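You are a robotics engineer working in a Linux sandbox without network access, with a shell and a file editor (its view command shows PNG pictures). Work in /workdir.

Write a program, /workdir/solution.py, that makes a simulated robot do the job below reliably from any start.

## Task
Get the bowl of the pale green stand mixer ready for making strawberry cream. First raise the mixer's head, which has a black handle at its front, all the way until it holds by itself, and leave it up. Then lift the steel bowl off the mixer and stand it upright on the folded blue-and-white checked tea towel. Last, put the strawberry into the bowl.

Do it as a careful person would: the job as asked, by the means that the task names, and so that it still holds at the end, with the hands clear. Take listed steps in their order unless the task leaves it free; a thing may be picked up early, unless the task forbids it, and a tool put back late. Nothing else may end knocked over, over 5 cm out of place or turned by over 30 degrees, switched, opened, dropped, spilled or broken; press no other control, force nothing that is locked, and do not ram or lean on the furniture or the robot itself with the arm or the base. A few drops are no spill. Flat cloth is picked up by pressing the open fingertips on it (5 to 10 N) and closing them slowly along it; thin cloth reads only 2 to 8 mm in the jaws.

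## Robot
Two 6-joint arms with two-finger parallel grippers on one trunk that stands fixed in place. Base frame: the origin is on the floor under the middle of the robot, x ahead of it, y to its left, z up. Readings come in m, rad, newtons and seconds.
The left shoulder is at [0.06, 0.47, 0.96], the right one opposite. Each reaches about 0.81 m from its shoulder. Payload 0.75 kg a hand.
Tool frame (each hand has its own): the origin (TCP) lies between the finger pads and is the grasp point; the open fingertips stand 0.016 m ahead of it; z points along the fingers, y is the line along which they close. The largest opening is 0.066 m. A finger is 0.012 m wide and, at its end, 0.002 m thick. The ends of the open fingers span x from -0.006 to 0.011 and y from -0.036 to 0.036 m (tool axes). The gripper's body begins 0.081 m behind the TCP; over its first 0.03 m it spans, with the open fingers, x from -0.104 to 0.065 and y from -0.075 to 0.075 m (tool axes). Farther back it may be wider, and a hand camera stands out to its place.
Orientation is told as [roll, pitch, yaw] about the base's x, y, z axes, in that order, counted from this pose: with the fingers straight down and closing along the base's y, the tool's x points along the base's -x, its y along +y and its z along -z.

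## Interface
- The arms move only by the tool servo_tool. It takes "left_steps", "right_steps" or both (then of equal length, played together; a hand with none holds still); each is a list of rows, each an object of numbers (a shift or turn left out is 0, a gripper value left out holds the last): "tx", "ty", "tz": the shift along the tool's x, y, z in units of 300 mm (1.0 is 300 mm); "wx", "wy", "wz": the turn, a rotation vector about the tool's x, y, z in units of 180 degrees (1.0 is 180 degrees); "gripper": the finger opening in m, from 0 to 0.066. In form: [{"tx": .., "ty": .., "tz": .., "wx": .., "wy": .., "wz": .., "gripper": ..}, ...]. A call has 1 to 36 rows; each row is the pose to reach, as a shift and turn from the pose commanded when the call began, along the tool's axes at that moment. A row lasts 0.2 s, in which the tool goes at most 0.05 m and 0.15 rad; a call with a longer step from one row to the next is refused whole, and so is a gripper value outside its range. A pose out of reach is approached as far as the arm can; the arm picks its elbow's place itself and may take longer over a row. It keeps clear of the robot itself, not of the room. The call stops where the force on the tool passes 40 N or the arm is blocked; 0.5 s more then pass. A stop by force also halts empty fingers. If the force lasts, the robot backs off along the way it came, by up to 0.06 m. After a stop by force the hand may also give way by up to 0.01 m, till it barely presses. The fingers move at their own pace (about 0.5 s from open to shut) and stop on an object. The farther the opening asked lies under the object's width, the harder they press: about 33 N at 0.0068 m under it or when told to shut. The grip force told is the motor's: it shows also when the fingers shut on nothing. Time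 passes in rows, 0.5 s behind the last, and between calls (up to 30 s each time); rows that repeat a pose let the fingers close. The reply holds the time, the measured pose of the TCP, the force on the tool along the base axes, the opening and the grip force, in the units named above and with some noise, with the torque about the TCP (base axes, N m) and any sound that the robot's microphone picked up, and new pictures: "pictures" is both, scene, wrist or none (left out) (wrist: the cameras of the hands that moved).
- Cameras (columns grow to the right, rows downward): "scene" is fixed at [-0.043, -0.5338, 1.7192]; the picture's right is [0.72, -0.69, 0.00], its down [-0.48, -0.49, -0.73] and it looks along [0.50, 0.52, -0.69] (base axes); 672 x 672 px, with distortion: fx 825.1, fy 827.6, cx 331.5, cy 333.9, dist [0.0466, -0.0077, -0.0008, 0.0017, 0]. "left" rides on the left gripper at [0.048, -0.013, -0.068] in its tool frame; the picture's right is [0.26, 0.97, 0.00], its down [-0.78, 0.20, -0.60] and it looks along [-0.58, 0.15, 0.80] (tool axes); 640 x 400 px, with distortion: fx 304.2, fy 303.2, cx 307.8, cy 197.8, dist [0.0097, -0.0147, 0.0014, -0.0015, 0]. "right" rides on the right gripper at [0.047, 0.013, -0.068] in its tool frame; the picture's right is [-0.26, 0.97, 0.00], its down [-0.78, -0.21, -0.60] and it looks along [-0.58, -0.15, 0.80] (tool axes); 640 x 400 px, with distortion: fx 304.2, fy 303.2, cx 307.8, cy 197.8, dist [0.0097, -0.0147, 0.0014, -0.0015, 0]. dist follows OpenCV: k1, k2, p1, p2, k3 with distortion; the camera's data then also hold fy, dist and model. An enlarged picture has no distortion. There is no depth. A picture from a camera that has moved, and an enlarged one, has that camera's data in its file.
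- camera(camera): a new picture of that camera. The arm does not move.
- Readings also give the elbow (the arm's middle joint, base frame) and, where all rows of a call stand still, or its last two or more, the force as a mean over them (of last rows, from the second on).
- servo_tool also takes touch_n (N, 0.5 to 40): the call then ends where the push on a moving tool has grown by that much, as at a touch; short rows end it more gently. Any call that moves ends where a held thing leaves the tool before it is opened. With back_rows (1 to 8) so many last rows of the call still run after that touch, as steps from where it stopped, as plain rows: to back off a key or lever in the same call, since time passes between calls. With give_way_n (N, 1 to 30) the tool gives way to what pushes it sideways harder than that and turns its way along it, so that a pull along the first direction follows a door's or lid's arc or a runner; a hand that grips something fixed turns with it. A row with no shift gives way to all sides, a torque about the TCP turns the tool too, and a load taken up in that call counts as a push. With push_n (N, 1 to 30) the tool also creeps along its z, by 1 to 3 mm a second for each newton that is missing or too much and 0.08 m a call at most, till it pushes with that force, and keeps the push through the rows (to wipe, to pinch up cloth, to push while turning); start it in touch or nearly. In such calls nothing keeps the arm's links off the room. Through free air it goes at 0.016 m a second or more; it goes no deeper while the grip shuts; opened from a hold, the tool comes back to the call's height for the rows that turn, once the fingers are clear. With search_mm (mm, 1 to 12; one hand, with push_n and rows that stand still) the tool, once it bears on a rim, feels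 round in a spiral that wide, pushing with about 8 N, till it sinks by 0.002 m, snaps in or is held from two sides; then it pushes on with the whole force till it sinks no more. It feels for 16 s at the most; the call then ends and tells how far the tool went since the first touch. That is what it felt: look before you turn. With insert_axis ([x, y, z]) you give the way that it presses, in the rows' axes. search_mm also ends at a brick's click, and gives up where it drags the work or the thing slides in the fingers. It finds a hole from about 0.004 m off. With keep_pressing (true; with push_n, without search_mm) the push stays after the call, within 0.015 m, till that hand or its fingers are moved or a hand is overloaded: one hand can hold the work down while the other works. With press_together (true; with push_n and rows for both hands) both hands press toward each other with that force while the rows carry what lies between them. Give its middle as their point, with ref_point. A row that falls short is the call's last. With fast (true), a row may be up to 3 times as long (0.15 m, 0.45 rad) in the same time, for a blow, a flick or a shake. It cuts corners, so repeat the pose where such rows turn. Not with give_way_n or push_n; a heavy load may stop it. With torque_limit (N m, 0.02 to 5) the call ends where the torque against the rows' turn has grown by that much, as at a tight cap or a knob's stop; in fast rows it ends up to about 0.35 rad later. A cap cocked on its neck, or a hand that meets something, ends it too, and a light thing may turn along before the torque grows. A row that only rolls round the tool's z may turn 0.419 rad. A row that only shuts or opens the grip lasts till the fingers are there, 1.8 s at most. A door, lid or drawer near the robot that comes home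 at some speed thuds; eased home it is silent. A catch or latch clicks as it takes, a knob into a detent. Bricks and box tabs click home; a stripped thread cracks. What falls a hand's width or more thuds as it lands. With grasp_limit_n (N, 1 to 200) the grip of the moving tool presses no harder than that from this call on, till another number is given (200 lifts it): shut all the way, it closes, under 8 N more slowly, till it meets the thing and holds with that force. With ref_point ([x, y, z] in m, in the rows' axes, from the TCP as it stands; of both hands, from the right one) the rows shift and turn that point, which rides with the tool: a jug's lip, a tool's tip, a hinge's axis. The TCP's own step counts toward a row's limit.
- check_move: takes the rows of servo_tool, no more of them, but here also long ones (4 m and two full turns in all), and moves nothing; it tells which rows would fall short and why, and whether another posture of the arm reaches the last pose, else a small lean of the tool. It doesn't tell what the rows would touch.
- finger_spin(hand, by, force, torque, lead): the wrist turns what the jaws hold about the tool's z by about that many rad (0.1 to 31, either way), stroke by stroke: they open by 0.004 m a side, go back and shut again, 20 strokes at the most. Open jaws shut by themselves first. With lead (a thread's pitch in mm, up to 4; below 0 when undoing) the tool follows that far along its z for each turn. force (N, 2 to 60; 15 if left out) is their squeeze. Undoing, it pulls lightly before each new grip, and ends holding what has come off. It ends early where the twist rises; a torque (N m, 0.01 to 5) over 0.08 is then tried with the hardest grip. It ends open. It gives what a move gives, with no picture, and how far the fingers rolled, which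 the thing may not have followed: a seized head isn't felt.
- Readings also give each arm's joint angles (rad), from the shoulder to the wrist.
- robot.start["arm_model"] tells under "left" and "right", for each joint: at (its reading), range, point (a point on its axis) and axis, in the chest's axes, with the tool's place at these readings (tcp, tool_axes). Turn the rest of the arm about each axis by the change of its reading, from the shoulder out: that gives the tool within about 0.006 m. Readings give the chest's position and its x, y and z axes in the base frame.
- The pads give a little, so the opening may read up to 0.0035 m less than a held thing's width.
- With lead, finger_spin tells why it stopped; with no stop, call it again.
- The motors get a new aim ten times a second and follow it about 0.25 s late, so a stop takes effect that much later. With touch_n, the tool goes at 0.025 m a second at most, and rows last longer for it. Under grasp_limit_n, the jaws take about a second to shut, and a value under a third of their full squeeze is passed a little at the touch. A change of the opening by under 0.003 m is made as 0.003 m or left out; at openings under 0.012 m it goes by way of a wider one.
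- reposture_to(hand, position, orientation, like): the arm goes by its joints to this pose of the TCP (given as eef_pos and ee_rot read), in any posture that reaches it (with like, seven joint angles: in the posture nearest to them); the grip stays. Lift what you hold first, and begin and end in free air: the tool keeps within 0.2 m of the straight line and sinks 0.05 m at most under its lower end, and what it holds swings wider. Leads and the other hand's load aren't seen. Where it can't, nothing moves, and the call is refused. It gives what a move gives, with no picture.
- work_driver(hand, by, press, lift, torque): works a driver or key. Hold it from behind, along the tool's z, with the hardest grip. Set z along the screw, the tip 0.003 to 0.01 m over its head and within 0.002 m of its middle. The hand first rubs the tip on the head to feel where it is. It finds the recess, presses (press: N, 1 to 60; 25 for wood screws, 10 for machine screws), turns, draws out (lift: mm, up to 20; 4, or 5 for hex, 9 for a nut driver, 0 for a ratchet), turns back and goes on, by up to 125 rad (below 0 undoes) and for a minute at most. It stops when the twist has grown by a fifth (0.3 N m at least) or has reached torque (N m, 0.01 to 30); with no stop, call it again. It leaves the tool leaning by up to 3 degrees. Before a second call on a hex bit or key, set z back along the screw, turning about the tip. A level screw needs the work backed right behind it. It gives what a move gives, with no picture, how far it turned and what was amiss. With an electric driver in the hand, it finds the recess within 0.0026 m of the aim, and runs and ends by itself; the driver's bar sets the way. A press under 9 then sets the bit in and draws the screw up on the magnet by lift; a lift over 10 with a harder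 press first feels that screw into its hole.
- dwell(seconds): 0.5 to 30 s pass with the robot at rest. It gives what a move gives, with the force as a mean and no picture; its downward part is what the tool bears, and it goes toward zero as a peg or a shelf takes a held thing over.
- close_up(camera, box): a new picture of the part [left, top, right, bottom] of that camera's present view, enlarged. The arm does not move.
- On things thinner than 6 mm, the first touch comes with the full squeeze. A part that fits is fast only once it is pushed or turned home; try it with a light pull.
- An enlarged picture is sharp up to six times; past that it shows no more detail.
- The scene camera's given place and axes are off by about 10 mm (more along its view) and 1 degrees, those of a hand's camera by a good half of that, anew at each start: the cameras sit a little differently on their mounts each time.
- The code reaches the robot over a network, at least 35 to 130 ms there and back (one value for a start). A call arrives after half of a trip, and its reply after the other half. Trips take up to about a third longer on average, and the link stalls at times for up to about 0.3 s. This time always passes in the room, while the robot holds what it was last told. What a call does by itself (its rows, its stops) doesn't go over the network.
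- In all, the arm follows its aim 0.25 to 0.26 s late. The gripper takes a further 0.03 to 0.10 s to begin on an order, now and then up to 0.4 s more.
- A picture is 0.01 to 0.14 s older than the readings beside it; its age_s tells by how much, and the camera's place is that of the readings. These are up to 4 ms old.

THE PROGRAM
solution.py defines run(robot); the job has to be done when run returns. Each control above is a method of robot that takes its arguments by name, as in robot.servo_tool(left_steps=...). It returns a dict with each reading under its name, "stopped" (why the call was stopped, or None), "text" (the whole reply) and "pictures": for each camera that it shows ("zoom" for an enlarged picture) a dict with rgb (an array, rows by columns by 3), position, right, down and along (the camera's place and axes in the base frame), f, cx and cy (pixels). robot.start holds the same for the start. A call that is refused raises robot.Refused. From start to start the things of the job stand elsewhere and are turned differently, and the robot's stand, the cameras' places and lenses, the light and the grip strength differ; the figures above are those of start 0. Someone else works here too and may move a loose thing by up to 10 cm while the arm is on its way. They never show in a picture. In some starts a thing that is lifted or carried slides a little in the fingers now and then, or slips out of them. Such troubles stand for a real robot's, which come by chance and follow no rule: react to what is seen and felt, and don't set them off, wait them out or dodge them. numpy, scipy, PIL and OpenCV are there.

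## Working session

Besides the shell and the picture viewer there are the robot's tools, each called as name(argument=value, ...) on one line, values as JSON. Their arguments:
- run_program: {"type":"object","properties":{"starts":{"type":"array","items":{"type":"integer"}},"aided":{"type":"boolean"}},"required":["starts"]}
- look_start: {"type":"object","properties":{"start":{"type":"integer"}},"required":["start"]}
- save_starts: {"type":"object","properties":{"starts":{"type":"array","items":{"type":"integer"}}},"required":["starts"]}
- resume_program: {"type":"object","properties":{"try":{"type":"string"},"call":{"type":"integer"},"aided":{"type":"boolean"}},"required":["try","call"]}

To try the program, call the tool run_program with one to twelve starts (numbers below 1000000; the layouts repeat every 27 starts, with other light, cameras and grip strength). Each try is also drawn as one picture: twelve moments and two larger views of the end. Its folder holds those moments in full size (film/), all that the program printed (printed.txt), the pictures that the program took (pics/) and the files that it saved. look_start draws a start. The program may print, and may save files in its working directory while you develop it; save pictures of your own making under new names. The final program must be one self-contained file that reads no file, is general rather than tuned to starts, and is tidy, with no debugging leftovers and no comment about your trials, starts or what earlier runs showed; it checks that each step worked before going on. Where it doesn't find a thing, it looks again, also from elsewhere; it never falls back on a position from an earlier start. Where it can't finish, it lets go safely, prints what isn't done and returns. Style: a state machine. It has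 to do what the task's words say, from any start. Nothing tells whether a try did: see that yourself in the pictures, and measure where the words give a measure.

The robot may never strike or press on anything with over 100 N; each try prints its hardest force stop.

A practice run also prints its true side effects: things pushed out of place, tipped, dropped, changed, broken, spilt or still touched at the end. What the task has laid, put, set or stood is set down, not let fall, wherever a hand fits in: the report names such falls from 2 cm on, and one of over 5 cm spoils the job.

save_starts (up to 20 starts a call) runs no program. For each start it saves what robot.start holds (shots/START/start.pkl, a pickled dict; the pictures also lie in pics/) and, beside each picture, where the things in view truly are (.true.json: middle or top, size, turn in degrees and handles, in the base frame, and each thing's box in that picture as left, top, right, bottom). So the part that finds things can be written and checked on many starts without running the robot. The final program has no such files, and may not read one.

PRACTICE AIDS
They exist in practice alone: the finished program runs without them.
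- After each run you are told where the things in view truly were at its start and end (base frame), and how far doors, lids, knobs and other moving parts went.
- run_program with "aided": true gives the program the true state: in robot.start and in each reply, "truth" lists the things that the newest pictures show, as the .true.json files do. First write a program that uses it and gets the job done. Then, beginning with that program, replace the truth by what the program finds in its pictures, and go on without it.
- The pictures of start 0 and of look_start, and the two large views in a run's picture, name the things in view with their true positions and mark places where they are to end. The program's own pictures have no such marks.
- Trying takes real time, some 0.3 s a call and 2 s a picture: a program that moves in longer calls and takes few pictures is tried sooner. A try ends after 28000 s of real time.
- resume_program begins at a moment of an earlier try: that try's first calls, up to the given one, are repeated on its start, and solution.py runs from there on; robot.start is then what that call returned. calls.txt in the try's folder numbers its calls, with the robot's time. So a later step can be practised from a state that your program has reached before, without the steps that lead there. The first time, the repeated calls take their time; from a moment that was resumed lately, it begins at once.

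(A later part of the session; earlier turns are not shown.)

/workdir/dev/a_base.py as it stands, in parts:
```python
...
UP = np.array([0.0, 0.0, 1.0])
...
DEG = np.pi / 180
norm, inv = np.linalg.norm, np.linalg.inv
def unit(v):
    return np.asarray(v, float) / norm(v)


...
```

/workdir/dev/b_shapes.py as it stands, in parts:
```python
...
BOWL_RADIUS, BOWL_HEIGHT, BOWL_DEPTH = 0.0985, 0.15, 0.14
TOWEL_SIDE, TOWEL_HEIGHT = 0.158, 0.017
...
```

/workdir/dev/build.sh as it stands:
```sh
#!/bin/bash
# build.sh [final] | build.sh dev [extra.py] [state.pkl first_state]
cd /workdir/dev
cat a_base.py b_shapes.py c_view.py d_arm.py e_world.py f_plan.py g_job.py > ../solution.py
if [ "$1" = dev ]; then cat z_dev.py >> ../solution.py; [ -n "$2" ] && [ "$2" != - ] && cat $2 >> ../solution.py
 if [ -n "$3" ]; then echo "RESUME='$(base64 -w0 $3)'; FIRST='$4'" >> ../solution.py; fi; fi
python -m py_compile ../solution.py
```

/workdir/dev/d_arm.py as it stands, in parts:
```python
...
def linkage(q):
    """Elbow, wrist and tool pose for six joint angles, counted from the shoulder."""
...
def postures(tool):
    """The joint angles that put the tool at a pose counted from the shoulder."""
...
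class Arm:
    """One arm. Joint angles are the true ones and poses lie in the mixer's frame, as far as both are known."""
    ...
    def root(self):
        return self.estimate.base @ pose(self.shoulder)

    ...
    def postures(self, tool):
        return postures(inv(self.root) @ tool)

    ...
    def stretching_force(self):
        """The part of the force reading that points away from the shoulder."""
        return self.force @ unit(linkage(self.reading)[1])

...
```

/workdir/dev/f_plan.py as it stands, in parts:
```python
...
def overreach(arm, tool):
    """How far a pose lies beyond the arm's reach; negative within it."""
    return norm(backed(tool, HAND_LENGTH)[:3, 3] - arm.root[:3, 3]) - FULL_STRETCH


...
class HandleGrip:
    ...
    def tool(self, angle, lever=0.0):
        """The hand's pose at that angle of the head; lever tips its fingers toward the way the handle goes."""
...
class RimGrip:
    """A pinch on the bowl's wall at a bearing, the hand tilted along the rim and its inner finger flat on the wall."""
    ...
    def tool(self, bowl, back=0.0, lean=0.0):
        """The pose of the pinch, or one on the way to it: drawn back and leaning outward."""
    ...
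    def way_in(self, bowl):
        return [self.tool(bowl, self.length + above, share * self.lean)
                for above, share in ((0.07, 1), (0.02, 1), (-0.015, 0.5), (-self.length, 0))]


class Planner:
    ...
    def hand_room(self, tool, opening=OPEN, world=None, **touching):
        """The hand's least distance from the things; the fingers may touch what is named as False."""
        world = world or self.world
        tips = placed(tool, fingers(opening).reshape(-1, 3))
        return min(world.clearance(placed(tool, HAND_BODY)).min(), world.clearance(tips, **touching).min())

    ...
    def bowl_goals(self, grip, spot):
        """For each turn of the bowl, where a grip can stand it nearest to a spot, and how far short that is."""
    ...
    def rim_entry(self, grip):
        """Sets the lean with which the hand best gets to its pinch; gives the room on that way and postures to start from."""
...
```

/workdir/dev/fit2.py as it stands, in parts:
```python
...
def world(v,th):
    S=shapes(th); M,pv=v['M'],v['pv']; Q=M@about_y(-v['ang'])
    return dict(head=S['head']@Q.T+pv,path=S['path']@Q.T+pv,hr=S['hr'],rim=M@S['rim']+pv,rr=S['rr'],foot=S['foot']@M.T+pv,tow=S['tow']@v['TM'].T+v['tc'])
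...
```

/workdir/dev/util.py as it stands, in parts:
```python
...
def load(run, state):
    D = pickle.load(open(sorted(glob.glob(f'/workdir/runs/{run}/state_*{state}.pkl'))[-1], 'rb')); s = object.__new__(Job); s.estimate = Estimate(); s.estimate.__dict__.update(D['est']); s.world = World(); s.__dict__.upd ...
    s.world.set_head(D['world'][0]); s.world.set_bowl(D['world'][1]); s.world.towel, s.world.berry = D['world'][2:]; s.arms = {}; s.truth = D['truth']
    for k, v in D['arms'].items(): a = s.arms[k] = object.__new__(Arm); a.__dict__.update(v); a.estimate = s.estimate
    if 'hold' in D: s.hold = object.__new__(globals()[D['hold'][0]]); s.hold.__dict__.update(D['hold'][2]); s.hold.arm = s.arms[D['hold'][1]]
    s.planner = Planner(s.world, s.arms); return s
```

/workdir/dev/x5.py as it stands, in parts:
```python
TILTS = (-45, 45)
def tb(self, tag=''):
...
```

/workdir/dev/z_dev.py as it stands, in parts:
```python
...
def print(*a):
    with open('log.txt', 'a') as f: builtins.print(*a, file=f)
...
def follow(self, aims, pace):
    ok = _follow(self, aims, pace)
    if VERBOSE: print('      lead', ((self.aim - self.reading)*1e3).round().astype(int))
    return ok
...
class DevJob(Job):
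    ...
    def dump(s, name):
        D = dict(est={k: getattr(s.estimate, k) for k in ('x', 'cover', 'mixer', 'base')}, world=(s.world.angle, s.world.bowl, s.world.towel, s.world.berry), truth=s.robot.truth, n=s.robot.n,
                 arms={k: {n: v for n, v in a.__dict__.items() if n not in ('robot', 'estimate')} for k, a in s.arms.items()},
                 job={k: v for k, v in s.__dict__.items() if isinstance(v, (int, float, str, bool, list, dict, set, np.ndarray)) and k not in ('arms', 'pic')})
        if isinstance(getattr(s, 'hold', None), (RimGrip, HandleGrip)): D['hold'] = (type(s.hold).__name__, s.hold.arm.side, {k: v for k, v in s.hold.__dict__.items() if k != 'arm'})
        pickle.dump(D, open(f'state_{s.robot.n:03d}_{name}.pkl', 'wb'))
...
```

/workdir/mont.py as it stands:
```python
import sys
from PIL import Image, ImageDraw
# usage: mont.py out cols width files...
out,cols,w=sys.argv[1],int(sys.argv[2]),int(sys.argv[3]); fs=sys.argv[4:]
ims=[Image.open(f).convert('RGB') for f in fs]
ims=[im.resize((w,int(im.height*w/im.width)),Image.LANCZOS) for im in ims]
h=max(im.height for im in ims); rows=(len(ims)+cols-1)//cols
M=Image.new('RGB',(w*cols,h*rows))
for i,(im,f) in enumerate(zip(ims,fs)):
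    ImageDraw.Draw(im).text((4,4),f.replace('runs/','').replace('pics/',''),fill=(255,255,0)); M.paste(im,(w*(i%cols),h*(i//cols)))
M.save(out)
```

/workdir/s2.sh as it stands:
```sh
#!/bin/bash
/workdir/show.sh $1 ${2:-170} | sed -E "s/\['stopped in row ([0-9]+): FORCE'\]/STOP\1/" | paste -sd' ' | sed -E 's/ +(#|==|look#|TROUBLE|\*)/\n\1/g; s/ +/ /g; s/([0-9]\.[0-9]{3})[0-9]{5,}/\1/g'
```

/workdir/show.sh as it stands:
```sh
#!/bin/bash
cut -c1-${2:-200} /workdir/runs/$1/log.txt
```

```bash
cd /workdir/dev; cat > t7.py <<'E'
from util import *
J=load('022_start15','check_head'); P=J.planner; arm=J.arms['right']; bowl=J.world.bowl
spot=J.world.towel[:3,3]+UP*(TOWEL_HEIGHT+BOWL_HEIGHT); print(spot, arm.root[:3,3], J.world.angle/DEG)
for tilt in (-60,-50,-40,-30,-20,20,30,40,50,60):
  for bearing in range(-120,61,15):
    for flip in (1,-1):
        g=RimGrip(arm,bearing*DEG,tilt*DEG,flip); tool=g.tool(bowl); o=overreach(arm,tool)
        if o>-0.01: continue
        room=P.hand_room(tool,.036,bowl=False)
        if room<0.002: continue
        e,st=P.rim_entry(g); b=min(P.bowl_goals(g,spot),key=lambda x:x[2])
        print(tilt,bearing,flip,'over %.0f pre %.0f room %.0f entry %.0f lean %.0f goal %.0f yaw %.0f'%(o*1e3,overreach(arm,g.way_in(bowl)[0])*1e3,room*1e3,e*1e3,g.lean/DEG,b[2]*1e3,b[3]/DEG),len(arm.postures(tool)),len(st))
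E
python t7.py
```

```text
[ 0.08745269 -0.2192836  -0.066     ] [ 0.88136159 -0.16505789 -0.01060464] 48.52795993946539
-60 0 1 over -41 pre -26 room 8 entry 8 lean 0 goal -6 yaw 60 2 2
-60 0 -1 over -41 pre -26 room 8 entry 8 lean 0 goal -6 yaw 60 2 2
-60 15 1 over -78 pre -95 room 8 entry 8 lean 0 goal -6 yaw 45 2 2
-60 15 -1 over -78 pre -95 room 8 entry 8 lean 0 goal -6 yaw 45 2 2
-60 30 1 over -100 pre -149 room 8 entry 8 lean 0 goal -6 yaw 30 2 2
-60 30 -1 over -100 pre -149 room 8 entry 8 lean 0 goal -6 yaw 30 2 2
-60 45 1 over -103 pre -179 room 8 entry 8 lean 0 goal -6 yaw 15 2 2
-60 45 -1 over -103 pre -179 room 8 entry 8 lean 0 goal -6 yaw 15 2 2
-60 60 1 over -87 pre -176 room 8 entry 8 lean 0 goal -6 yaw 0 1 2
-60 60 -1 over -87 pre -176 room 8 entry 8 lean 0 goal -6 yaw 0 1 2
-50 0 1 over -39 pre -24 room 13 entry 13 lean 0 goal 10 yaw 60 2 2
-50 0 -1 over -39 pre -24 room 9 entry 9 lean 0 goal 10 yaw 60 2 2
-50 15 1 over -70 pre -82 room 13 entry 13 lean 0 goal 10 yaw 45 2 2
-50 15 -1 over -70 pre -82 room 9 entry 9 lean 0 goal 10 yaw 45 2 2
-50 30 1 over -86 pre -125 room 13 entry 13 lean 0 goal 10 yaw 30 2 2
-50 30 -1 over -86 pre -125 room 9 entry 9 lean 0 goal 10 yaw 30 2 2
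-50 45 1 over -84 pre -144 room 13 entry 13 lean 0 goal 10 yaw 15 2 2
-50 45 -1 over -84 pre -144 room 9 entry 9 lean 0 goal 10 yaw 15 2 2
-50 60 1 over -66 pre -136 room 13 entry 13 lean 0 goal 10 yaw 0 0 0
-50 60 -1 over -66 pre -136 room 9 entry 9 lean 0 goal 10 yaw 0 1 1
-40 0 1 over -37 pre -19 room 17 entry 16 lean 0 goal 27 yaw 45 2 2
-40 0 -1 over -37 pre -19 room 9 entry 9 lean 0 goal 27 yaw 45 2 2
-40 15 1 over -59 pre -65 room 13 entry 10 lean 0 goal 27 yaw 30 2 2
-40 15 -1 over -59 pre -65 room 9 entry 9 lean 0 goal 27 yaw 30 2 2
-40 30 1 over -68 pre -183 room 8 entry 6 lean 30 goal 27 yaw 15 2 2
-40 30 -1 over -68 pre -183 room 8 entry 6 lean 30 goal 27 yaw 15 2 2
-40 45 1 over -61 pre -158 room 9 entry 9 lean 30 goal 27 yaw 0 2 2
-40 45 -1 over -61 pre -132 room 9 entry 7 lean 15 goal 27 yaw 0 2 1
-40 60 1 over -40 pre -89 room 9 entry 7 lean 0 goal 27 yaw -15 0 0
-40 60 -1 over -40 pre -89 room 9 entry 7 lean 0 goal 27 yaw -15 1 1
-30 0 1 over -32 pre -12 room 7 entry 1 lean 0 goal 46 yaw 45 2 2
-30 0 -1 over -32 pre -12 room 7 entry 1 lean 0 goal 46 yaw 45 2 2
-30 15 1 over -46 pre -43 room 11 entry -4 lean 0 goal 46 yaw 30 2 2
-30 15 -1 over -46 pre -43 room 11 entry -4 lean 0 goal 46 yaw 30 2 2
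-30 30 1 over -47 pre -107 room 9 entry -2 lean 15 goal 46 yaw 15 2 1
-30 30 -1 over -47 pre -107 room 9 entry -2 lean 15 goal 46 yaw 15 2 1
-30 45 1 over -35 pre -87 room 9 entry -2 lean 15 goal 46 yaw 0 1 2
-30 45 -1 over -35 pre -87 room 9 entry -2 lean 15 goal 46 yaw 0 1 2
-30 60 1 over -10 pre -38 room 9 entry -5 lean 0 goal 46 yaw -15 0 0
-30 60 -1 over -10 pre -38 room 9 entry -5 lean 0 goal 46 yaw -15 1 1
-20 -15 1 over -10 pre -44 room 7 entry -1 lean 15 goal 63 yaw 45 2 2
-20 -15 -1 over -10 pre -44 room 7 entry -1 lean 15 goal 63 yaw 45 2 2
-20 0 1 over -26 pre -3 room 6 entry -3 lean 0 goal 63 yaw 30 2 2
-20 0 -1 over -26 pre -3 room 6 entry -3 lean 0 goal 63 yaw 30 2 2
-20 15 1 over -31 pre -19 room 7 entry -4 lean 0 goal 63 yaw 15 2 2
-20 15 -1 over -31 pre -19 room 7 entry -4 lean 0 goal 63 yaw 15 2 2
-20 30 1 over -24 pre -21 room 5 entry -5 lean 0 goal 63 yaw 0 1 1
-20 30 -1 over -24 pre -21 room 5 entry -5 lean 0 goal 63 yaw 0 1 1
20 -60 1 over -21 pre -20 room 11 entry -5 lean 0 goal 64 yaw 30 1 1
20 -60 -1 over -21 pre -20 room 11 entry -5 lean 0 goal 64 yaw 30 1 1
20 -45 1 over -30 pre -20 room 9 entry -4 lean 0 goal 64 yaw 15 2 2
20 -45 -1 over -30 pre -20 room 9 entry -4 lean 0 goal 64 yaw 15 2 2
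20 -30 1 over -28 pre -6 room 5 entry -5 lean 0 goal 64 yaw 0 2 2
20 -30 -1 over -28 pre -6 room 5 entry -5 lean 0 goal 64 yaw 0 2 2
20 -15 1 over -13 pre 19 room 7 entry -4 lean 0 goal 64 yaw -15 2 0
20 -15 -1 over -13 pre 19 room 7 entry -4 lean 0 goal 64 yaw -15 2 0
30 -75 1 over -31 pre -106 room 12 entry 2 lean 30 goal 46 yaw 45 1 1
30 -75 -1 over -31 pre -106 room 12 entry 2 lean 30 goal 46 yaw 45 1 1
30 -60 1 over -46 pre -60 room 9 entry -5 lean 0 goal 46 yaw 30 2 2
30 -60 -1 over -46 pre -60 room 9 entry -5 lean 0 goal 46 yaw 30 2 2
30 -45 1 over -47 pre -105 room 9 entry -2 lean 15 goal 46 yaw 15 2 2
30 -45 -1 over -47 pre -105 room 9 entry -2 lean 15 goal 46 yaw 15 2 2
30 -30 1 over -35 pre -83 room 9 entry -2 lean 15 goal 46 yaw 0 2 2
30 -30 -1 over -35 pre -83 room 9 entry -2 lean 15 goal 46 yaw 0 2 2
30 -15 1 over -12 pre 22 room 11 entry -4 lean 0 goal 46 yaw -15 2 0
30 -15 -1 over -12 pre 22 room 11 entry -4 lean 0 goal 46 yaw -15 2 0
40 -90 1 over -35 pre -91 room 9 entry 9 lean 15 goal 28 yaw 45 1 2
40 -90 -1 over -35 pre -91 room 14 entry 12 lean 15 goal 28 yaw 45 0 2
40 -75 1 over -58 pre -102 room 9 entry 5 lean 0 goal 28 yaw 30 2 2
40 -75 -1 over -58 pre -102 room 9 entry 5 lean 0 goal 28 yaw 30 2 2
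40 -60 1 over -68 pre -97 room 9 entry 7 lean 0 goal 28 yaw 15 2 2
40 -60 -1 over -68 pre -97 room 9 entry 7 lean 0 goal 28 yaw 15 2 2
40 -45 1 over -62 pre -125 room 9 entry 7 lean 15 goal 28 yaw 0 2 2
40 -45 -1 over -62 pre -177 room 9 entry 9 lean 30 goal 28 yaw 0 2 2
40 -30 1 over -41 pre -141 room 8 entry 6 lean 30 goal 28 yaw -15 2 2
40 -30 -1 over -41 pre -141 room 8 entry 6 lean 30 goal 28 yaw -15 2 2
50 -105 1 over -26 pre -94 room 9 entry 9 lean 0 goal 9 yaw 60 2 2
50 -105 -1 over -26 pre -94 room 13 entry 13 lean 0 goal 9 yaw 60 2 2
50 -90 1 over -61 pre -132 room 9 entry 9 lean 0 goal 9 yaw 45 1 1
50 -90 -1 over -61 pre -132 room 13 entry 13 lean 0 goal 9 yaw 45 0 0
50 -75 1 over -82 pre -145 room 9 entry 9 lean 0 goal 9 yaw 30 2 2
50 -75 -1 over -82 pre -145 room 13 entry 13 lean 0 goal 9 yaw 30 2 2
50 -60 1 over -87 pre -130 room 9 entry 9 lean 0 goal 9 yaw 15 2 2
50 -60 -1 over -87 pre -130 room 13 entry 13 lean 0 goal 9 yaw 15 2 2
50 -45 1 over -74 pre -91 room 9 entry 9 lean 0 goal 9 yaw 0 2 2
50 -45 -1 over -74 pre -91 room 13 entry 13 lean 0 goal 9 yaw 0 2 2
50 -30 1 over -46 pre -35 room 9 entry 9 lean 0 goal 9 yaw -15 2 2
50 -30 -1 over -46 pre -35 room 13 entry 13 lean 0 goal 9 yaw -15 2 2
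60 -105 1 over -47 pre -134 room 8 entry 8 lean 0 goal -6 yaw 60 2 2
60 -105 -1 over -47 pre -134 room 8 entry 8 lean 0 goal -6 yaw 60 2 2
60 -90 1 over -83 pre -173 room 8 entry 8 lean 0 goal -6 yaw 45 2 2
60 -90 -1 over -83 pre -173 room 8 entry 8 lean 0 goal -6 yaw 45 2 2
60 -75 1 over -102 pre -181 room 8 entry 8 lean 0 goal -6 yaw 30 2 2
60 -75 -1 over -102 pre -181 room 8 entry 8 lean 0 goal -6 yaw 30 2 2
60 -60 1 over -102 pre -157 room 8 entry 8 lean 0 goal -6 yaw 15 2 2
60 -60 -1 over -102 pre -157 room 8 entry 8 lean 0 goal -6 yaw 15 2 2
60 -45 1 over -83 pre -106 room 8 entry 8 lean 0 goal -6 yaw 0 2 2
60 -45 -1 over -83 pre -106 room 8 entry 8 lean 0 goal -6 yaw 0 2 2
60 -30 1 over -48 pre -39 room 8 entry 8 lean 0 goal -6 yaw -15 2 2
60 -30 -1 over -48 pre -39 room 8 entry 8 lean 0 goal -6 yaw -15 2 2
```

```bash
cd /workdir/dev; sed -i 's/TILTS = (-45, 45)/TILTS = (-50, 50)/' x5.py; ./build.sh dev x5.py ../runs/022_start15/state_039_check_head.pkl grasp_bowl; cat > ../v.sh <<'E'
#!/bin/bash
# v.sh [run] cols width: montage of fits + last film frame
cd /workdir; r=${1:-$(ls runs | tail -1)}; rm -f /tmp/a.png; python mont.py /tmp/a.png ${2:-3} ${3:-500} $(ls runs/$r/fit* 2>/dev/null | tail -${4:-7}) runs/$r/film/11* $(ls runs/$r/pics/*scene.png 2>/dev/null| tail -1)
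E
chmod +x ../v.sh
```

```text
(no output)
```

resume_program(try="022_start15", call=39, aided=true)

```text
start 15: the program ran to its end; ended at 131 s after 24 calls; force stops 10, the hardest at 40 N; side effects: mixer bowl is still touched; picture: runs/024_start15/film.png
truly, at the start (base frame, m): stand mixer head middle [0.708, -0.056, 1.036], turned to -0.0 degrees (shut 0.0, open 50.0); mixer bowl middle [0.663, -0.126, 0.866], turned -45.0 degrees; folded tea towel middle [0.58, 0.127, 0.758], turned -45.0 degrees; hulled strawberry middle [0.486, 0.025, 0.768], turned -37.0 degrees
truly, at the end (base frame, m): stand mixer head middle [0.764, 0.001, 1.11], turned to 47.5 degrees (shut 0.0, open 50.0); mixer bowl middle [0.609, -0.071, 0.869], turned -34.0 degrees; folded tea towel middle [0.58, 0.127, 0.758], turned -45.0 degrees; hulled strawberry middle [0.486, 0.025, 0.768], turned -37.0 degrees; stand mixer beater middle [0.645, -0.119, 1.065], turned to 0.1 degrees (shut 0.0, open 180.0); stand mixer middle [0.7, -0.064, 0.862], turned -45.0 degrees; dining table middle [0.776, -0.143, 0.375], turned -42.0 degrees; stand mixer cord middle [0.895, 0.033, 0.757]
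truly, parts that move: stand mixer head turns from 0 (shut) to 50 (open) degrees: -0 at the start, -0 to 47.5 on the way, 47.5 at the end; stand mixer beater turns from 0 (shut) to 180 (open) degrees: 0 at the start, 0 to 0.1 on the way, 0.1 at the end
```

```bash
cd /workdir; r=$(ls runs | tail -1); ./s2.sh $r | head -70; ./v.sh
```

```text
== grasp_bowl call 39 cpu 0 {'head': 47.4, 'bowl': [0.664, -0.126, 0.866, 0], 'strawberry': [0.486, 0.025, 0.768, 0]} grip 0.0 -50.0 1 0.0 [ 0.111 -0.219 -0.066 ] [ 0.087 -0.2192836 -0.066 ] 45.0
#40 t=98 r rows=21 F=[-18.3, -24.9, -5.7] w=0.0659 g=0.0 p [307 -84 18] q [ 0.93 0.78 0.85 -0.89 1.5 -1.39] lead [ 1 14 -11 0 12 -2]
look#41 right True head:0/0 handle:0/0 rim:48/53 foot:17/22 shift [-0.8 2. 3.5] [ 0.5 0.8 -0.5] |z| 1.2 mixer err [-4. 12. -9. 11.]
#42 t=100 r rows=4 F=[3.6, 6.3, 6.8] w=0.0659 g=0.1 p [303 -45 -17] q [ 0.86 0.79 0.93 -0.9 1.39 -1.37] lead [-4 5 24 2 -7 5]
look#43 right True rim:32/32 shift [-1.4 0.2 0.4] [-0. 0.1 0.2] |z| 1.3 mixer err [-5. 12. -9. 11.]
#44 t=102 r rows=3 F=[5.7, 7.7, 4.7] w=0.0359 g=0.0 p [302 -43 -21] q [ 0.86 0.79 0.95 -0.9 1.38 -1.36]
#45 t=104 r rows=6 F=[2.8, 2.7, 5.6] w=0.0359 g=0.1 p [303 7 -63] q [ 0.76 0.83 1.02 -0.93 1.24 -1.32] lead [-2 9 17 5 -2 -4]
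* bowl in [ 205. 18. -116.] tilt 0 yaw -45.0
look#46 right False rim:12/13 shift [0. 0. 0.] [0. 0. 0.] |z| 0.7 mixer err [-5. 12. -9. 11.]
#47 t=105 r rows=3 F=[-1.4, -1.7, 5.2] w=0.0078 g=33.5 p [303 9 -64] q [ 0.76 0.83 1.02 -0.93 1.24 -1.33]
* bowl gripped [ 204. 8. -114.] tilt 2 yaw -38.0
== lift_bowl call 47 cpu 2 {'head': 47.4, 'bowl': [0.658, -0.118, 0.868, 2], 'strawberry': [0.486, 0.025, 0.768, 0]}
#48 t=107 r rows=4 F=[-2.3, -5.1, -12.5] w=0.0078 g=32.5 p [306 6 -62] q [ 0.76 0.83 1.01 -0.91 1.27 -1.38] lead [ 5 -40 -17 3 14 2]
#49 t=108 r rows=1 F=[1.7, 0.9, -16.5] w=0.0084 g=32.5 p [303 4 -55] q [ 0.77 0.83 0.98 -0.91 1.28 -1.39] lead [ 3 -60 -13 -11 9 28]
#50 t=109 r rows=1 F=[-4.0, -5.2, -2.1] w=0.0084 g=33.1 STOP1 p [302 5 -52] q [ 0.77 0.83 0.98 -0.92 1.28 -1.38] lead [0 0 0 0 0 0]
#51 t=110 r rows=2 F=[-8.1, -9.4, -2.9] w=0.0084 g=33.0 STOP2 p [303 5 -55] q [ 0.77 0.83 0.99 -0.91 1.28 -1.37] lead [0 0 0 0 0 0]
* bowl lifted [ 208. 6. -113.] tilt 4 yaw -38.0
* bowl dwell [ 208. 6. -113.] tilt 4 yaw -38.0
* bowl dwell [ 208. 6. -113.] tilt 4 yaw -38.0
* bowl dwell [ 208. 6. -113.] tilt 4 yaw -38.0
#56 t=120 r rows=8 F=[-20.9, -19.9, -5.0] w=0.0081 g=32.7 STOP5 p [304 -3 -56] q [ 0.78 0.82 1.01 -0.91 1.27 -1.37] lead [0 0 0 0 0 0]
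#57 t=122 r rows=7 F=[-19.8, -19.0, -5.2] w=0.0078 g=33.2 STOP5 p [304 -9 -58] q [ 0.79 0.81 1.02 -0.92 1.27 -1.36] lead [0 0 0 0 0 0]
#58 t=123 r rows=7 F=[-16.7, -15.7, -5.5] w=0.0078 g=33.2 STOP4 p [305 -11 -60] q [ 0.8 0.81 1.04 -0.92 1.26 -1.35] lead [0 0 0 0 0 0]
#59 t=125 r rows=7 F=[-15.0, -15.3, -3.6] w=0.0076 g=33.2 STOP5 p [304 -18 -58] q [ 0.81 0.8 1.05 -0.92 1.26 -1.36] lead [0 0 0 0 0 0]
#60 t=126 r rows=7 F=[-18.0, -19.2, -5.8] w=0.0065 g=32.5 STOP7 p [302 -39 -48] q [ 0.84 0.75 1.11 -0.93 1.22 -1.35] lead [0 0 0 0 0 0]
#61 t=128 r rows=4 F=[-10.2, -11.1, -3.7] w=0.0062 g=33.2 STOP4 p [302 -50 -51] q [ 0.86 0.75 1.12 -0.93 1.22 -1.34] lead [0 0 0 0 0 0]
#62 t=130 r rows=4 F=[-5.3, -5.1, -1.2] w=0.0059 g=33.3 STOP4 p [302 -54 -52] q [ 0.87 0.75 1.14 -0.94 1.21 -1.34] lead [0 0 0 0 0 0]
#63 t=131 r rows=4 F=[-4.1, -4.5, -2.1] w=0.0059 g=32.8 STOP4 p [302 -61 -53] q [ 0.88 0.74 1.15 -0.94 1.19 -1.33] lead [0 0 0 0 0 0]
TROUBLE the right arm was stopped Traceback (most recent call last): File "solution.py", line 1356, in run try: job.run(getattr(job, FIRST) if RESUME else job.find_mixer) ~~~~~~~^^^^^^^^^^^^^^^^^^^^^^^^^^^^^^^^^^^^^^^^^^^^^^^^^^^ File "solution.py", line 1274, in run state = self.perform(state) File "solution.py", line 1346, in perform try: return state() ~~~~~^^ File "solution.py", line 1384, in lift_bowl self.slide(arm, [grip.tool(b) for b in way[a:a + 4]], pace=0.4, loaded=True); tb(self, 'carried') ~~~~~~~~~~^^^^^^^^^^^^^^^^^^^^^^^^^^^^^^^^^^^^^^^^^^^^^^^^^^^^^^^^^^^^^^^^^^ File "solution.py", line 1163, in slide raise Trouble(f"the {arm.side} arm was stopped") <run_path>.Trouble: the right arm was stopped 
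```

View /tmp/a.png

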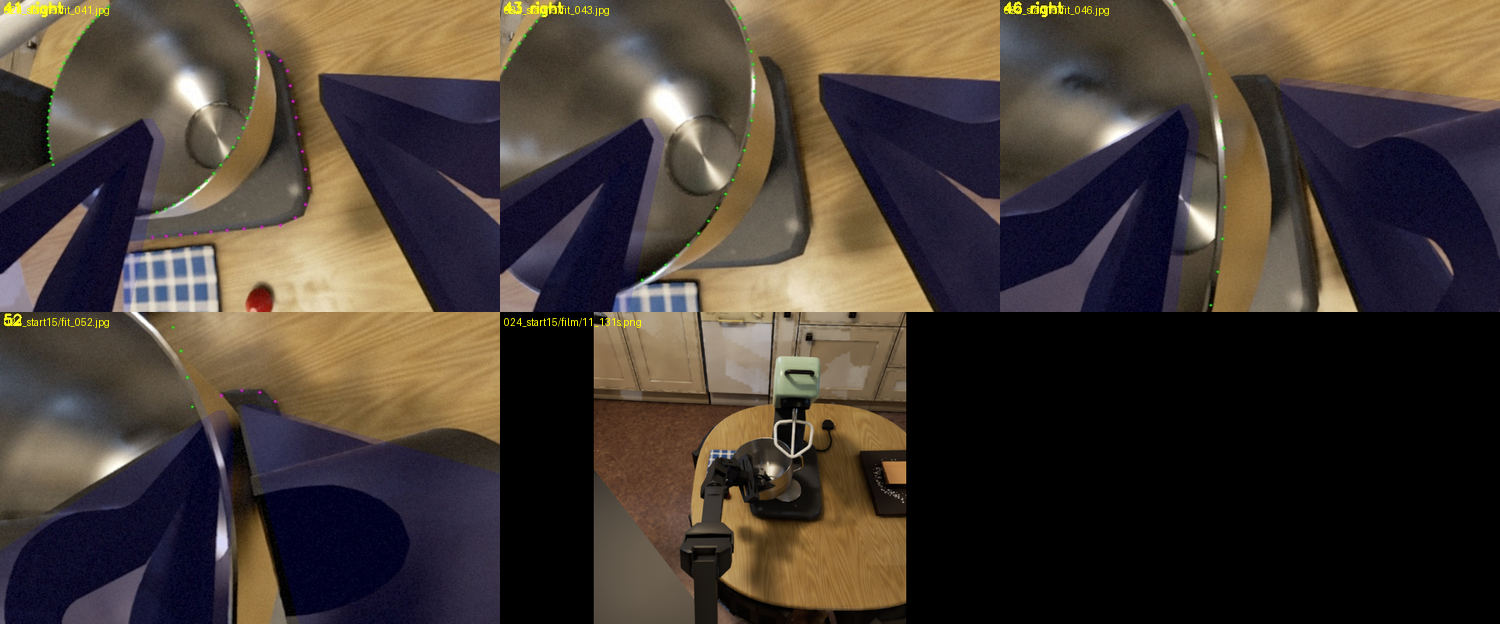

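```bash
cd /workdir/dev; cat > x6.py <<'E'
Arm.command = _command
def find_mixer(self):
    out = []
    for side in ('right', 'left'):
        arm = self.arms[side]; s = -1 if side == 'right' else 1
        for bend, lean, pitch in [(1.7, 0.7, 0.8), (1.7, 1.1, 0), (1.3, 1.15, 0), (0.9, 1.15, 0), (0.55, 1.15, 0), (0.55, 1.15, 1.0), (0.9, 1.15, 1.0), (0.9, 0.7, 0.4), (1.3, 0.9, 1.2)][:9 if side == 'right' else 4]:
            q = np.array([0.25*s, lean - bend/2 - 0.196, bend + 0.196, 0.3, pitch + 0.2, 0])
            arm.follow(list(np.linspace(arm.aim, np.r_[q[0], min(q[1], arm.aim[1]) - 0.05, min(q[2], arm.aim[2]) - 0.05, q[3:]], 40)), 0.6)
            for d in (0.08, -0.08):
                ok = arm.follow(list(np.linspace(arm.aim, q + d*np.array([1, 1, 1, 1, 1, 1]) - [0, .02, 0, 0, 0, 0], 40)), 0.3); r = self.robot.last
                out.append((side, d, ok, arm.reading.copy(), arm.aim.copy(), r[side + '_wrist_force'], r[side + '_moment']))
                print(side[0], d, ok, arm.reading.round(2), ((arm.aim - arm.reading)*1e3).round(), arm.stretching_force.round(), r[side + '_wrist_force'], r[side + '_moment'])
    pickle.dump(out, open('fr.pkl', 'wb'))
DevJob.find_mixer = find_mixer
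E
./build.sh dev x6.py
```

```text
(no output)
```

run_program(starts=[15,3,1,6], aided=true)

```text
start 15: the program ran to its end; ended at 194 s after 41 calls; force stops 0; side effects: mixer head was not taken as far as it goes; picture: runs/025_start15/film.png
truly, at the start (base frame, m): stand mixer head middle [0.708, -0.056, 1.036], turned to -0.0 degrees (shut 0.0, open 50.0); mixer bowl middle [0.663, -0.126, 0.866], turned -45.0 degrees; folded tea towel middle [0.58, 0.127, 0.758], turned -45.0 degrees; hulled strawberry middle [0.486, 0.025, 0.768], turned -37.0 degrees
truly, at the end (base frame, m): stand mixer head middle [0.708, -0.056, 1.036], turned to -0.0 degrees (shut 0.0, open 50.0); mixer bowl middle [0.663, -0.126, 0.866], turned -45.0 degrees; folded tea towel middle [0.58, 0.127, 0.758], turned -45.0 degrees; hulled strawberry middle [0.486, 0.025, 0.768], turned -37.0 degrees
truly, parts that move: stand mixer head turns from 0 (shut) to 50 (open) degrees: -0 at the start, -0 to -0 on the way, -0 at the end; stand mixer beater turns from 0 (shut) to 180 (open) degrees: 0 at the start, 0 to 0 on the way, 0 at the end

start 3: the program ran to its end; ended at 191 s after 41 calls; force stops 0; side effects: mixer head was not taken as far as it goes; picture: runs/025_start3/film.png
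truly, at the start (base frame, m): stand mixer head middle [0.637, -0.056, 1.036], turned to -0.0 degrees (shut 0.0, open 50.0); mixer bowl middle [0.593, -0.126, 0.866], turned -45.0 degrees; folded tea towel middle [0.509, 0.127, 0.758], turned -45.0 degrees; hulled strawberry middle [0.39, -0.134, 0.768], turned 94.0 degrees
truly, at the end (base frame, m): stand mixer head middle [0.637, -0.056, 1.036], turned to -0.0 degrees (shut 0.0, open 50.0); mixer bowl middle [0.593, -0.126, 0.866], turned -45.0 degrees; folded tea towel middle [0.509, 0.127, 0.758], turned -45.0 degrees; hulled strawberry middle [0.39, -0.134, 0.768], turned 94.0 degrees
truly, parts that move: stand mixer head turns from 0 (shut) to 50 (open) degrees: -0 at the start, -0 to -0 on the way, -0 at the end; stand mixer beater turns from 0 (shut) to 180 (open) degrees: 0 at the start, 0 to 0 on the way, 0 at the end

start 1: the program ran to its end; ended at 193 s after 41 calls; force stops 0; side effects: mixer head was not taken as far as it goes; picture: runs/025_start1/film.png
truly, at the start (base frame, m): stand mixer head middle [0.64, 0.261, 1.036], turned to -0.0 degrees (shut 0.0, open 50.0); mixer bowl middle [0.658, 0.18, 0.866], turned 0.0 degrees; folded tea towel middle [0.42, 0.3, 0.758], turned 0.0 degrees; hulled strawberry middle [0.474, -0.026, 0.768], turned -145.0 degrees
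truly, at the end (base frame, m): stand mixer head middle [0.64, 0.261, 1.036], turned to -0.0 degrees (shut 0.0, open 50.0); mixer bowl middle [0.658, 0.18, 0.866], turned 0.0 degrees; folded tea towel middle [0.42, 0.3, 0.758], turned 0.0 degrees; hulled strawberry middle [0.474, -0.026, 0.768], turned -145.0 degrees; stand mixer speed dial middle [0.713, 0.335, 1.038], turned to 0.0 degrees (shut 0.0, open 120.0)
truly, parts that move: stand mixer head turns from 0 (shut) to 50 (open) degrees: -0 at the start, -0 to -0 on the way, -0 at the end; stand mixer speed dial turns from 0 (shut) to 120 (open) degrees: 0 at the start, 0 to 0 on the way, 0 at the end

start 6: the program ran to its end; ended at 190 s after 41 calls; force stops 0; side effects: mixer head was not taken as far as it goes; picture: runs/025_start6/film.png
truly, at the start (base frame, m): stand mixer head middle [0.672, -0.091, 1.036], turned to -0.0 degrees (shut 0.0, open 50.0); mixer bowl middle [0.628, -0.161, 0.866], turned -45.0 degrees; folded tea towel middle [0.544, 0.092, 0.758], turned -45.0 degrees; hulled strawberry middle [0.43, -0.04, 0.768], turned 79.0 degrees
truly, at the end (base frame, m): stand mixer head middle [0.672, -0.091, 1.036], turned to -0.0 degrees (shut 0.0, open 50.0); mixer bowl middle [0.628, -0.161, 0.866], turned -45.0 degrees; folded tea towel middle [0.544, 0.092, 0.758], turned -45.0 degrees; hulled strawberry middle [0.43, -0.04, 0.768], turned 79.0 degrees
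truly, parts that move: stand mixer head turns from 0 (shut) to 50 (open) degrees: -0 at the start, -0 to -0 on the way, -0 at the end; stand mixer beater turns from 0 (shut) to 180 (open) degrees: 0 at the start, 0 to 0 on the way, 0 at the end
```

```bash
cd /workdir/dev; cat > an10.py <<'E'
from util import *
for f in sorted(glob.glob('../runs/*/fr.pkl')):
    D=pickle.load(open(f,'rb')); print(f)
    for a,b in zip(D[::2],D[1::2]):
        la,lb=(a[4]-a[3])*1e3,(b[4]-b[3])*1e3; q=(a[3]+b[3])/2; e,w,T=linkage(q); r=lambda p:norm(p[:2])
        print(a[0][0],a[2]&b[2],'e %.2f w %.2f t %.2f'%(r(e),r(w),r(T[:3,3])),'sag',((la+lb)/2).round().astype(int),'band',((la-lb)/2).round().astype(int),'Fr',round(unit(w)@a[5]),round(unit(w)@b[5]),'Fz',round(a[5][2]),round(b[5][2]))
E
python an10.py
```

```text
../runs/025_start1/fr.pkl
r True e 0.05 w 0.25 t 0.37 sag [ 3 -8 -2 -7 -4  5] band [ 1 13  8  3  5  3] Fr 5 -5 Fz 5 -7
r True e 0.07 w 0.35 t 0.52 sag [  0 -13  -1  -4  -9   3] band [ 2 17 10  0  2  3] Fr 5 -3 Fz 5 -6
r True e 0.15 w 0.44 t 0.62 sag [ -1 -20   4  -6  -6   1] band [ 1 19  8  4  5 -5] Fr 3 2 Fz 5 -4
r True e 0.20 w 0.50 t 0.69 sag [ -2 -20   0  -3  -5  -4] band [  2  20  10  15   1 -10] Fr 5 2 Fz 6 -5
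r True e 0.24 w 0.53 t 0.73 sag [  0 -28   9   3 -10  -7] band [ 2 21  4  3  4 -2] Fr -2 -3 Fz 3 -6
r True e 0.24 w 0.53 t 0.63 sag [ -2 -24  11  -1  -9  -3] band [ 0 18 10  6  3 -2] Fr 5 -7 Fz 4 -9
r True e 0.20 w 0.50 t 0.57 sag [  0 -21   7  -5  -7   0] band [ 0 20  3  5 11  0] Fr 5 -2 Fz 4 -7
r True e 0.07 w 0.35 t 0.54 sag [  4 -11  -1 -10  -5   6] band [ -1  15   9  15   1 -10] Fr 6 0 Fz 6 -3
r True e 0.07 w 0.37 t 0.42 sag [ -1 -11   1  -2  -2   1] band [ 1 12 13  5  2  2] Fr 5 -3 Fz 5 -6
l True e 0.05 w 0.25 t 0.37 sag [-4 -3 -2  5 -1 -5] band [ 4 12  8  1  2  3] Fr 5 -3 Fz 5 -5
l True e 0.07 w 0.35 t 0.52 sag [-1 -8  2  4 -5 -3] band [ 3 15  9  2  2  1] Fr 3 1 Fz 4 -6
l True e 0.15 w 0.44 t 0.62 sag [ -2 -16   4   2  -5  -2] band [  2  17  10  18   2 -18] Fr 2 2 Fz 4 -4
l True e 0.20 w 0.50 t 0.69 sag [ -2 -22   7  11 -11 -10] band [ 2 22  2  2  7  2] Fr 2 -1 Fz 4 -6
../runs/025_start15/fr.pkl
r True e 0.05 w 0.25 t 0.37 sag [ 5 -6 -1 -6 -4  4] band [ 2 15  7  6  8 -1] Fr 6 -5 Fz 6 -7
r True e 0.07 w 0.35 t 0.52 sag [  2 -11   1   2  -7  -6] band [ -1  18   8  13   6 -10] Fr 5 -5 Fz 5 -8
r True e 0.15 w 0.44 t 0.62 sag [  0 -19   4  24  -8 -30] band [ 2 20 10  0  3  3] Fr 7 -4 Fz 6 -7
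r True e 0.20 w 0.50 t 0.69 sag [  3 -26  10  -2 -13   0] band [  1  21  10  15   3 -13] Fr -1 -3 Fz 3 -8
r True e 0.24 w 0.53 t 0.73 sag [  2 -32  21  13 -18 -14] band [ 2 24  4 -3  9  8] Fr 5 -2 Fz 6 -7
r True e 0.24 w 0.53 t 0.63 sag [  2 -31  17   0 -16  -4] band [ 4 20  5  3  6  4] Fr -3 1 Fz 2 -5
r True e 0.20 w 0.50 t 0.57 sag [  2 -23   9   0  -7  -4] band [ 4 22  5  3  7  4] Fr 7 -4 Fz 5 -8
r True e 0.07 w 0.35 t 0.54 sag [  4 -12   4   1  -4  -6] band [ 2 16  9  5  2  2] Fr 6 -9 Fz 6 -11
r True e 0.07 w 0.37 t 0.42 sag [  2 -14   4  -3  -8  -1] band [ 4 16  8  3  6  4] Fr 7 -5 Fz 6 -8
l True e 0.05 w 0.25 t 0.37 sag [-5 -4 -2  6 -1 -4] band [ 2 11  9  2  4 -1] Fr 7 -6 Fz 8 -8
l True e 0.07 w 0.35 t 0.52 sag [ -1 -10   0   1  -8   4] band [ 3 17  7 11  6 -9] Fr 4 -3 Fz 4 -8
l True e 0.15 w 0.44 t 0.62 sag [ -2 -18   4  30  -9 -32] band [  4  19   8 -11   4  16] Fr 7 -4 Fz 7 -8
l True e 0.20 w 0.50 t 0.69 sag [ -2 -22   7  28 -10 -28] band [  4  21   7 -11   6  15] Fr 6 -3 Fz 6 -8
../runs/025_start3/fr.pkl
r True e 0.05 w 0.25 t 0.37 sag [ 4 -5 -4 -7 -2  5] band [-3 10  6  7  8 -5] Fr 7 -5 Fz 7 -7
r True e 0.07 w 0.35 t 0.52 sag [ -1 -10  -3 -15  -3  13] band [ -1  19   5  18   5 -19] Fr 5 -4 Fz 6 -8
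r True e 0.14 w 0.44 t 0.62 sag [  2 -14  -3 -24  -5  21] band [ 4 17 10 10  1 -9] Fr 1 1 Fz 4 -5
r True e 0.20 w 0.50 t 0.69 sag [ -2 -21   5  28 -10 -30] band [ 3 16 10 -9  8 11] Fr 0 -3 Fz 2 -7
r True e 0.24 w 0.53 t 0.73 sag [  1 -30  18  27 -16 -30] band [  3  21   3 -15   5  16] Fr 2 8 Fz 4 -1
r True e 0.24 w 0.53 t 0.63 sag [ -1 -24  13  -2 -11  -4] band [ 4 18 14  3 -1 -1] Fr 3 7 Fz 4 -2
r True e 0.20 w 0.50 t 0.57 sag [  2 -23  12  -1 -10  -4] band [ 2 18 10  4  2  4] Fr 7 3 Fz 5 -4
r True e 0.07 w 0.35 t 0.54 sag [  5 -12   5  -5 -10   3] band [ 0 18  3  5  2 -2] Fr 8 -1 Fz 8 -4
r True e 0.07 w 0.37 t 0.42 sag [  4 -12   4  -5  -8   2] band [ 1 16 10  6  3 -1] Fr 6 0 Fz 6 -4
l True e 0.05 w 0.25 t 0.37 sag [-3 -3 -6  6  0 -3] band [ 1 12 10  2  3 -2] Fr 5 -5 Fz 6 -7
l True e 0.07 w 0.35 t 0.52 sag [ -2 -11   0  45  -5 -43] band [  4  18   7 -30   4  34] Fr 3 -2 Fz 5 -7
l True e 0.15 w 0.44 t 0.62 sag [  1 -17   3   9 -10  -7] band [ 4 20  6  1  6  3] Fr 3 -1 Fz 4 -7
l True e 0.20 w 0.50 t 0.69 sag [ -1 -26  12  26 -11 -22] band [  6  21   7 -18   5  16] Fr 4 -2 Fz 5 -6
../runs/025_start6/fr.pkl
r True e 0.05 w 0.25 t 0.37 sag [ 4 -8 -2 -2 -5  6] band [-1 15  6  7  7 -5] Fr 5 -1 Fz 6 -4
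r True e 0.07 w 0.35 t 0.52 sag [ -1 -14  -1   3  -5  -5] band [  4  18   7 -10   6  14] Fr 4 -1 Fz 6 -7
r True e 0.15 w 0.44 t 0.62 sag [  3 -19   2 -19 -10  18] band [  3  22   8  19   4 -18] Fr 4 -1 Fz 5 -7
r True e 0.20 w 0.50 t 0.69 sag [  2 -23   3   4  -7  -8] band [ 2 23  5  6  4 -3] Fr 6 -2 Fz 7 -6
r True e 0.24 w 0.53 t 0.73 sag [  1 -27  10  18 -13 -17] band [ 3 22  7 -6  3 11] Fr 7 -3 Fz 6 -9
r True e 0.24 w 0.53 t 0.63 sag [  2 -28  20  -2 -14  -4] band [ 2 23  0  5  4 -1] Fr 5 -8 Fz 4 -9
r True e 0.20 w 0.50 t 0.57 sag [  2 -22   7  -3  -6  -1] band [ 2 24 -2  4  8  1] Fr -3 -5 Fz 2 -9
r True e 0.07 w 0.35 t 0.54 sag [  3 -16   5   0  -7  -3] band [ 3 17  5  1  5  3] Fr 1 -5 Fz 3 -7
r True e 0.07 w 0.37 t 0.42 sag [ -1 -13   2   0  -5  -1] band [ 4 17  7  3  7  2] Fr 4 -2 Fz 5 -6
l True e 0.05 w 0.25 t 0.37 sag [-4 -6 -1  6 -4 -6] band [ 2 11 10  6  5 -1] Fr 5 -6 Fz 5 -8
l True e 0.07 w 0.35 t 0.52 sag [ -1 -10   1   7  -7  -9] band [ 3 17  5  1  6  3] Fr 5 -3 Fz 5 -8
l True e 0.15 w 0.44 t 0.62 sag [ -1 -18   3  12  -8  -9] band [ 3 19  6 -2  5  3] Fr 5 -2 Fz 4 -7
l True e 0.20 w 0.50 t 0.69 sag [ -2 -21   6  14 -10 -13] band [  2  18   9  13   4 -13] Fr 1 -4 Fz 4 -8
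```

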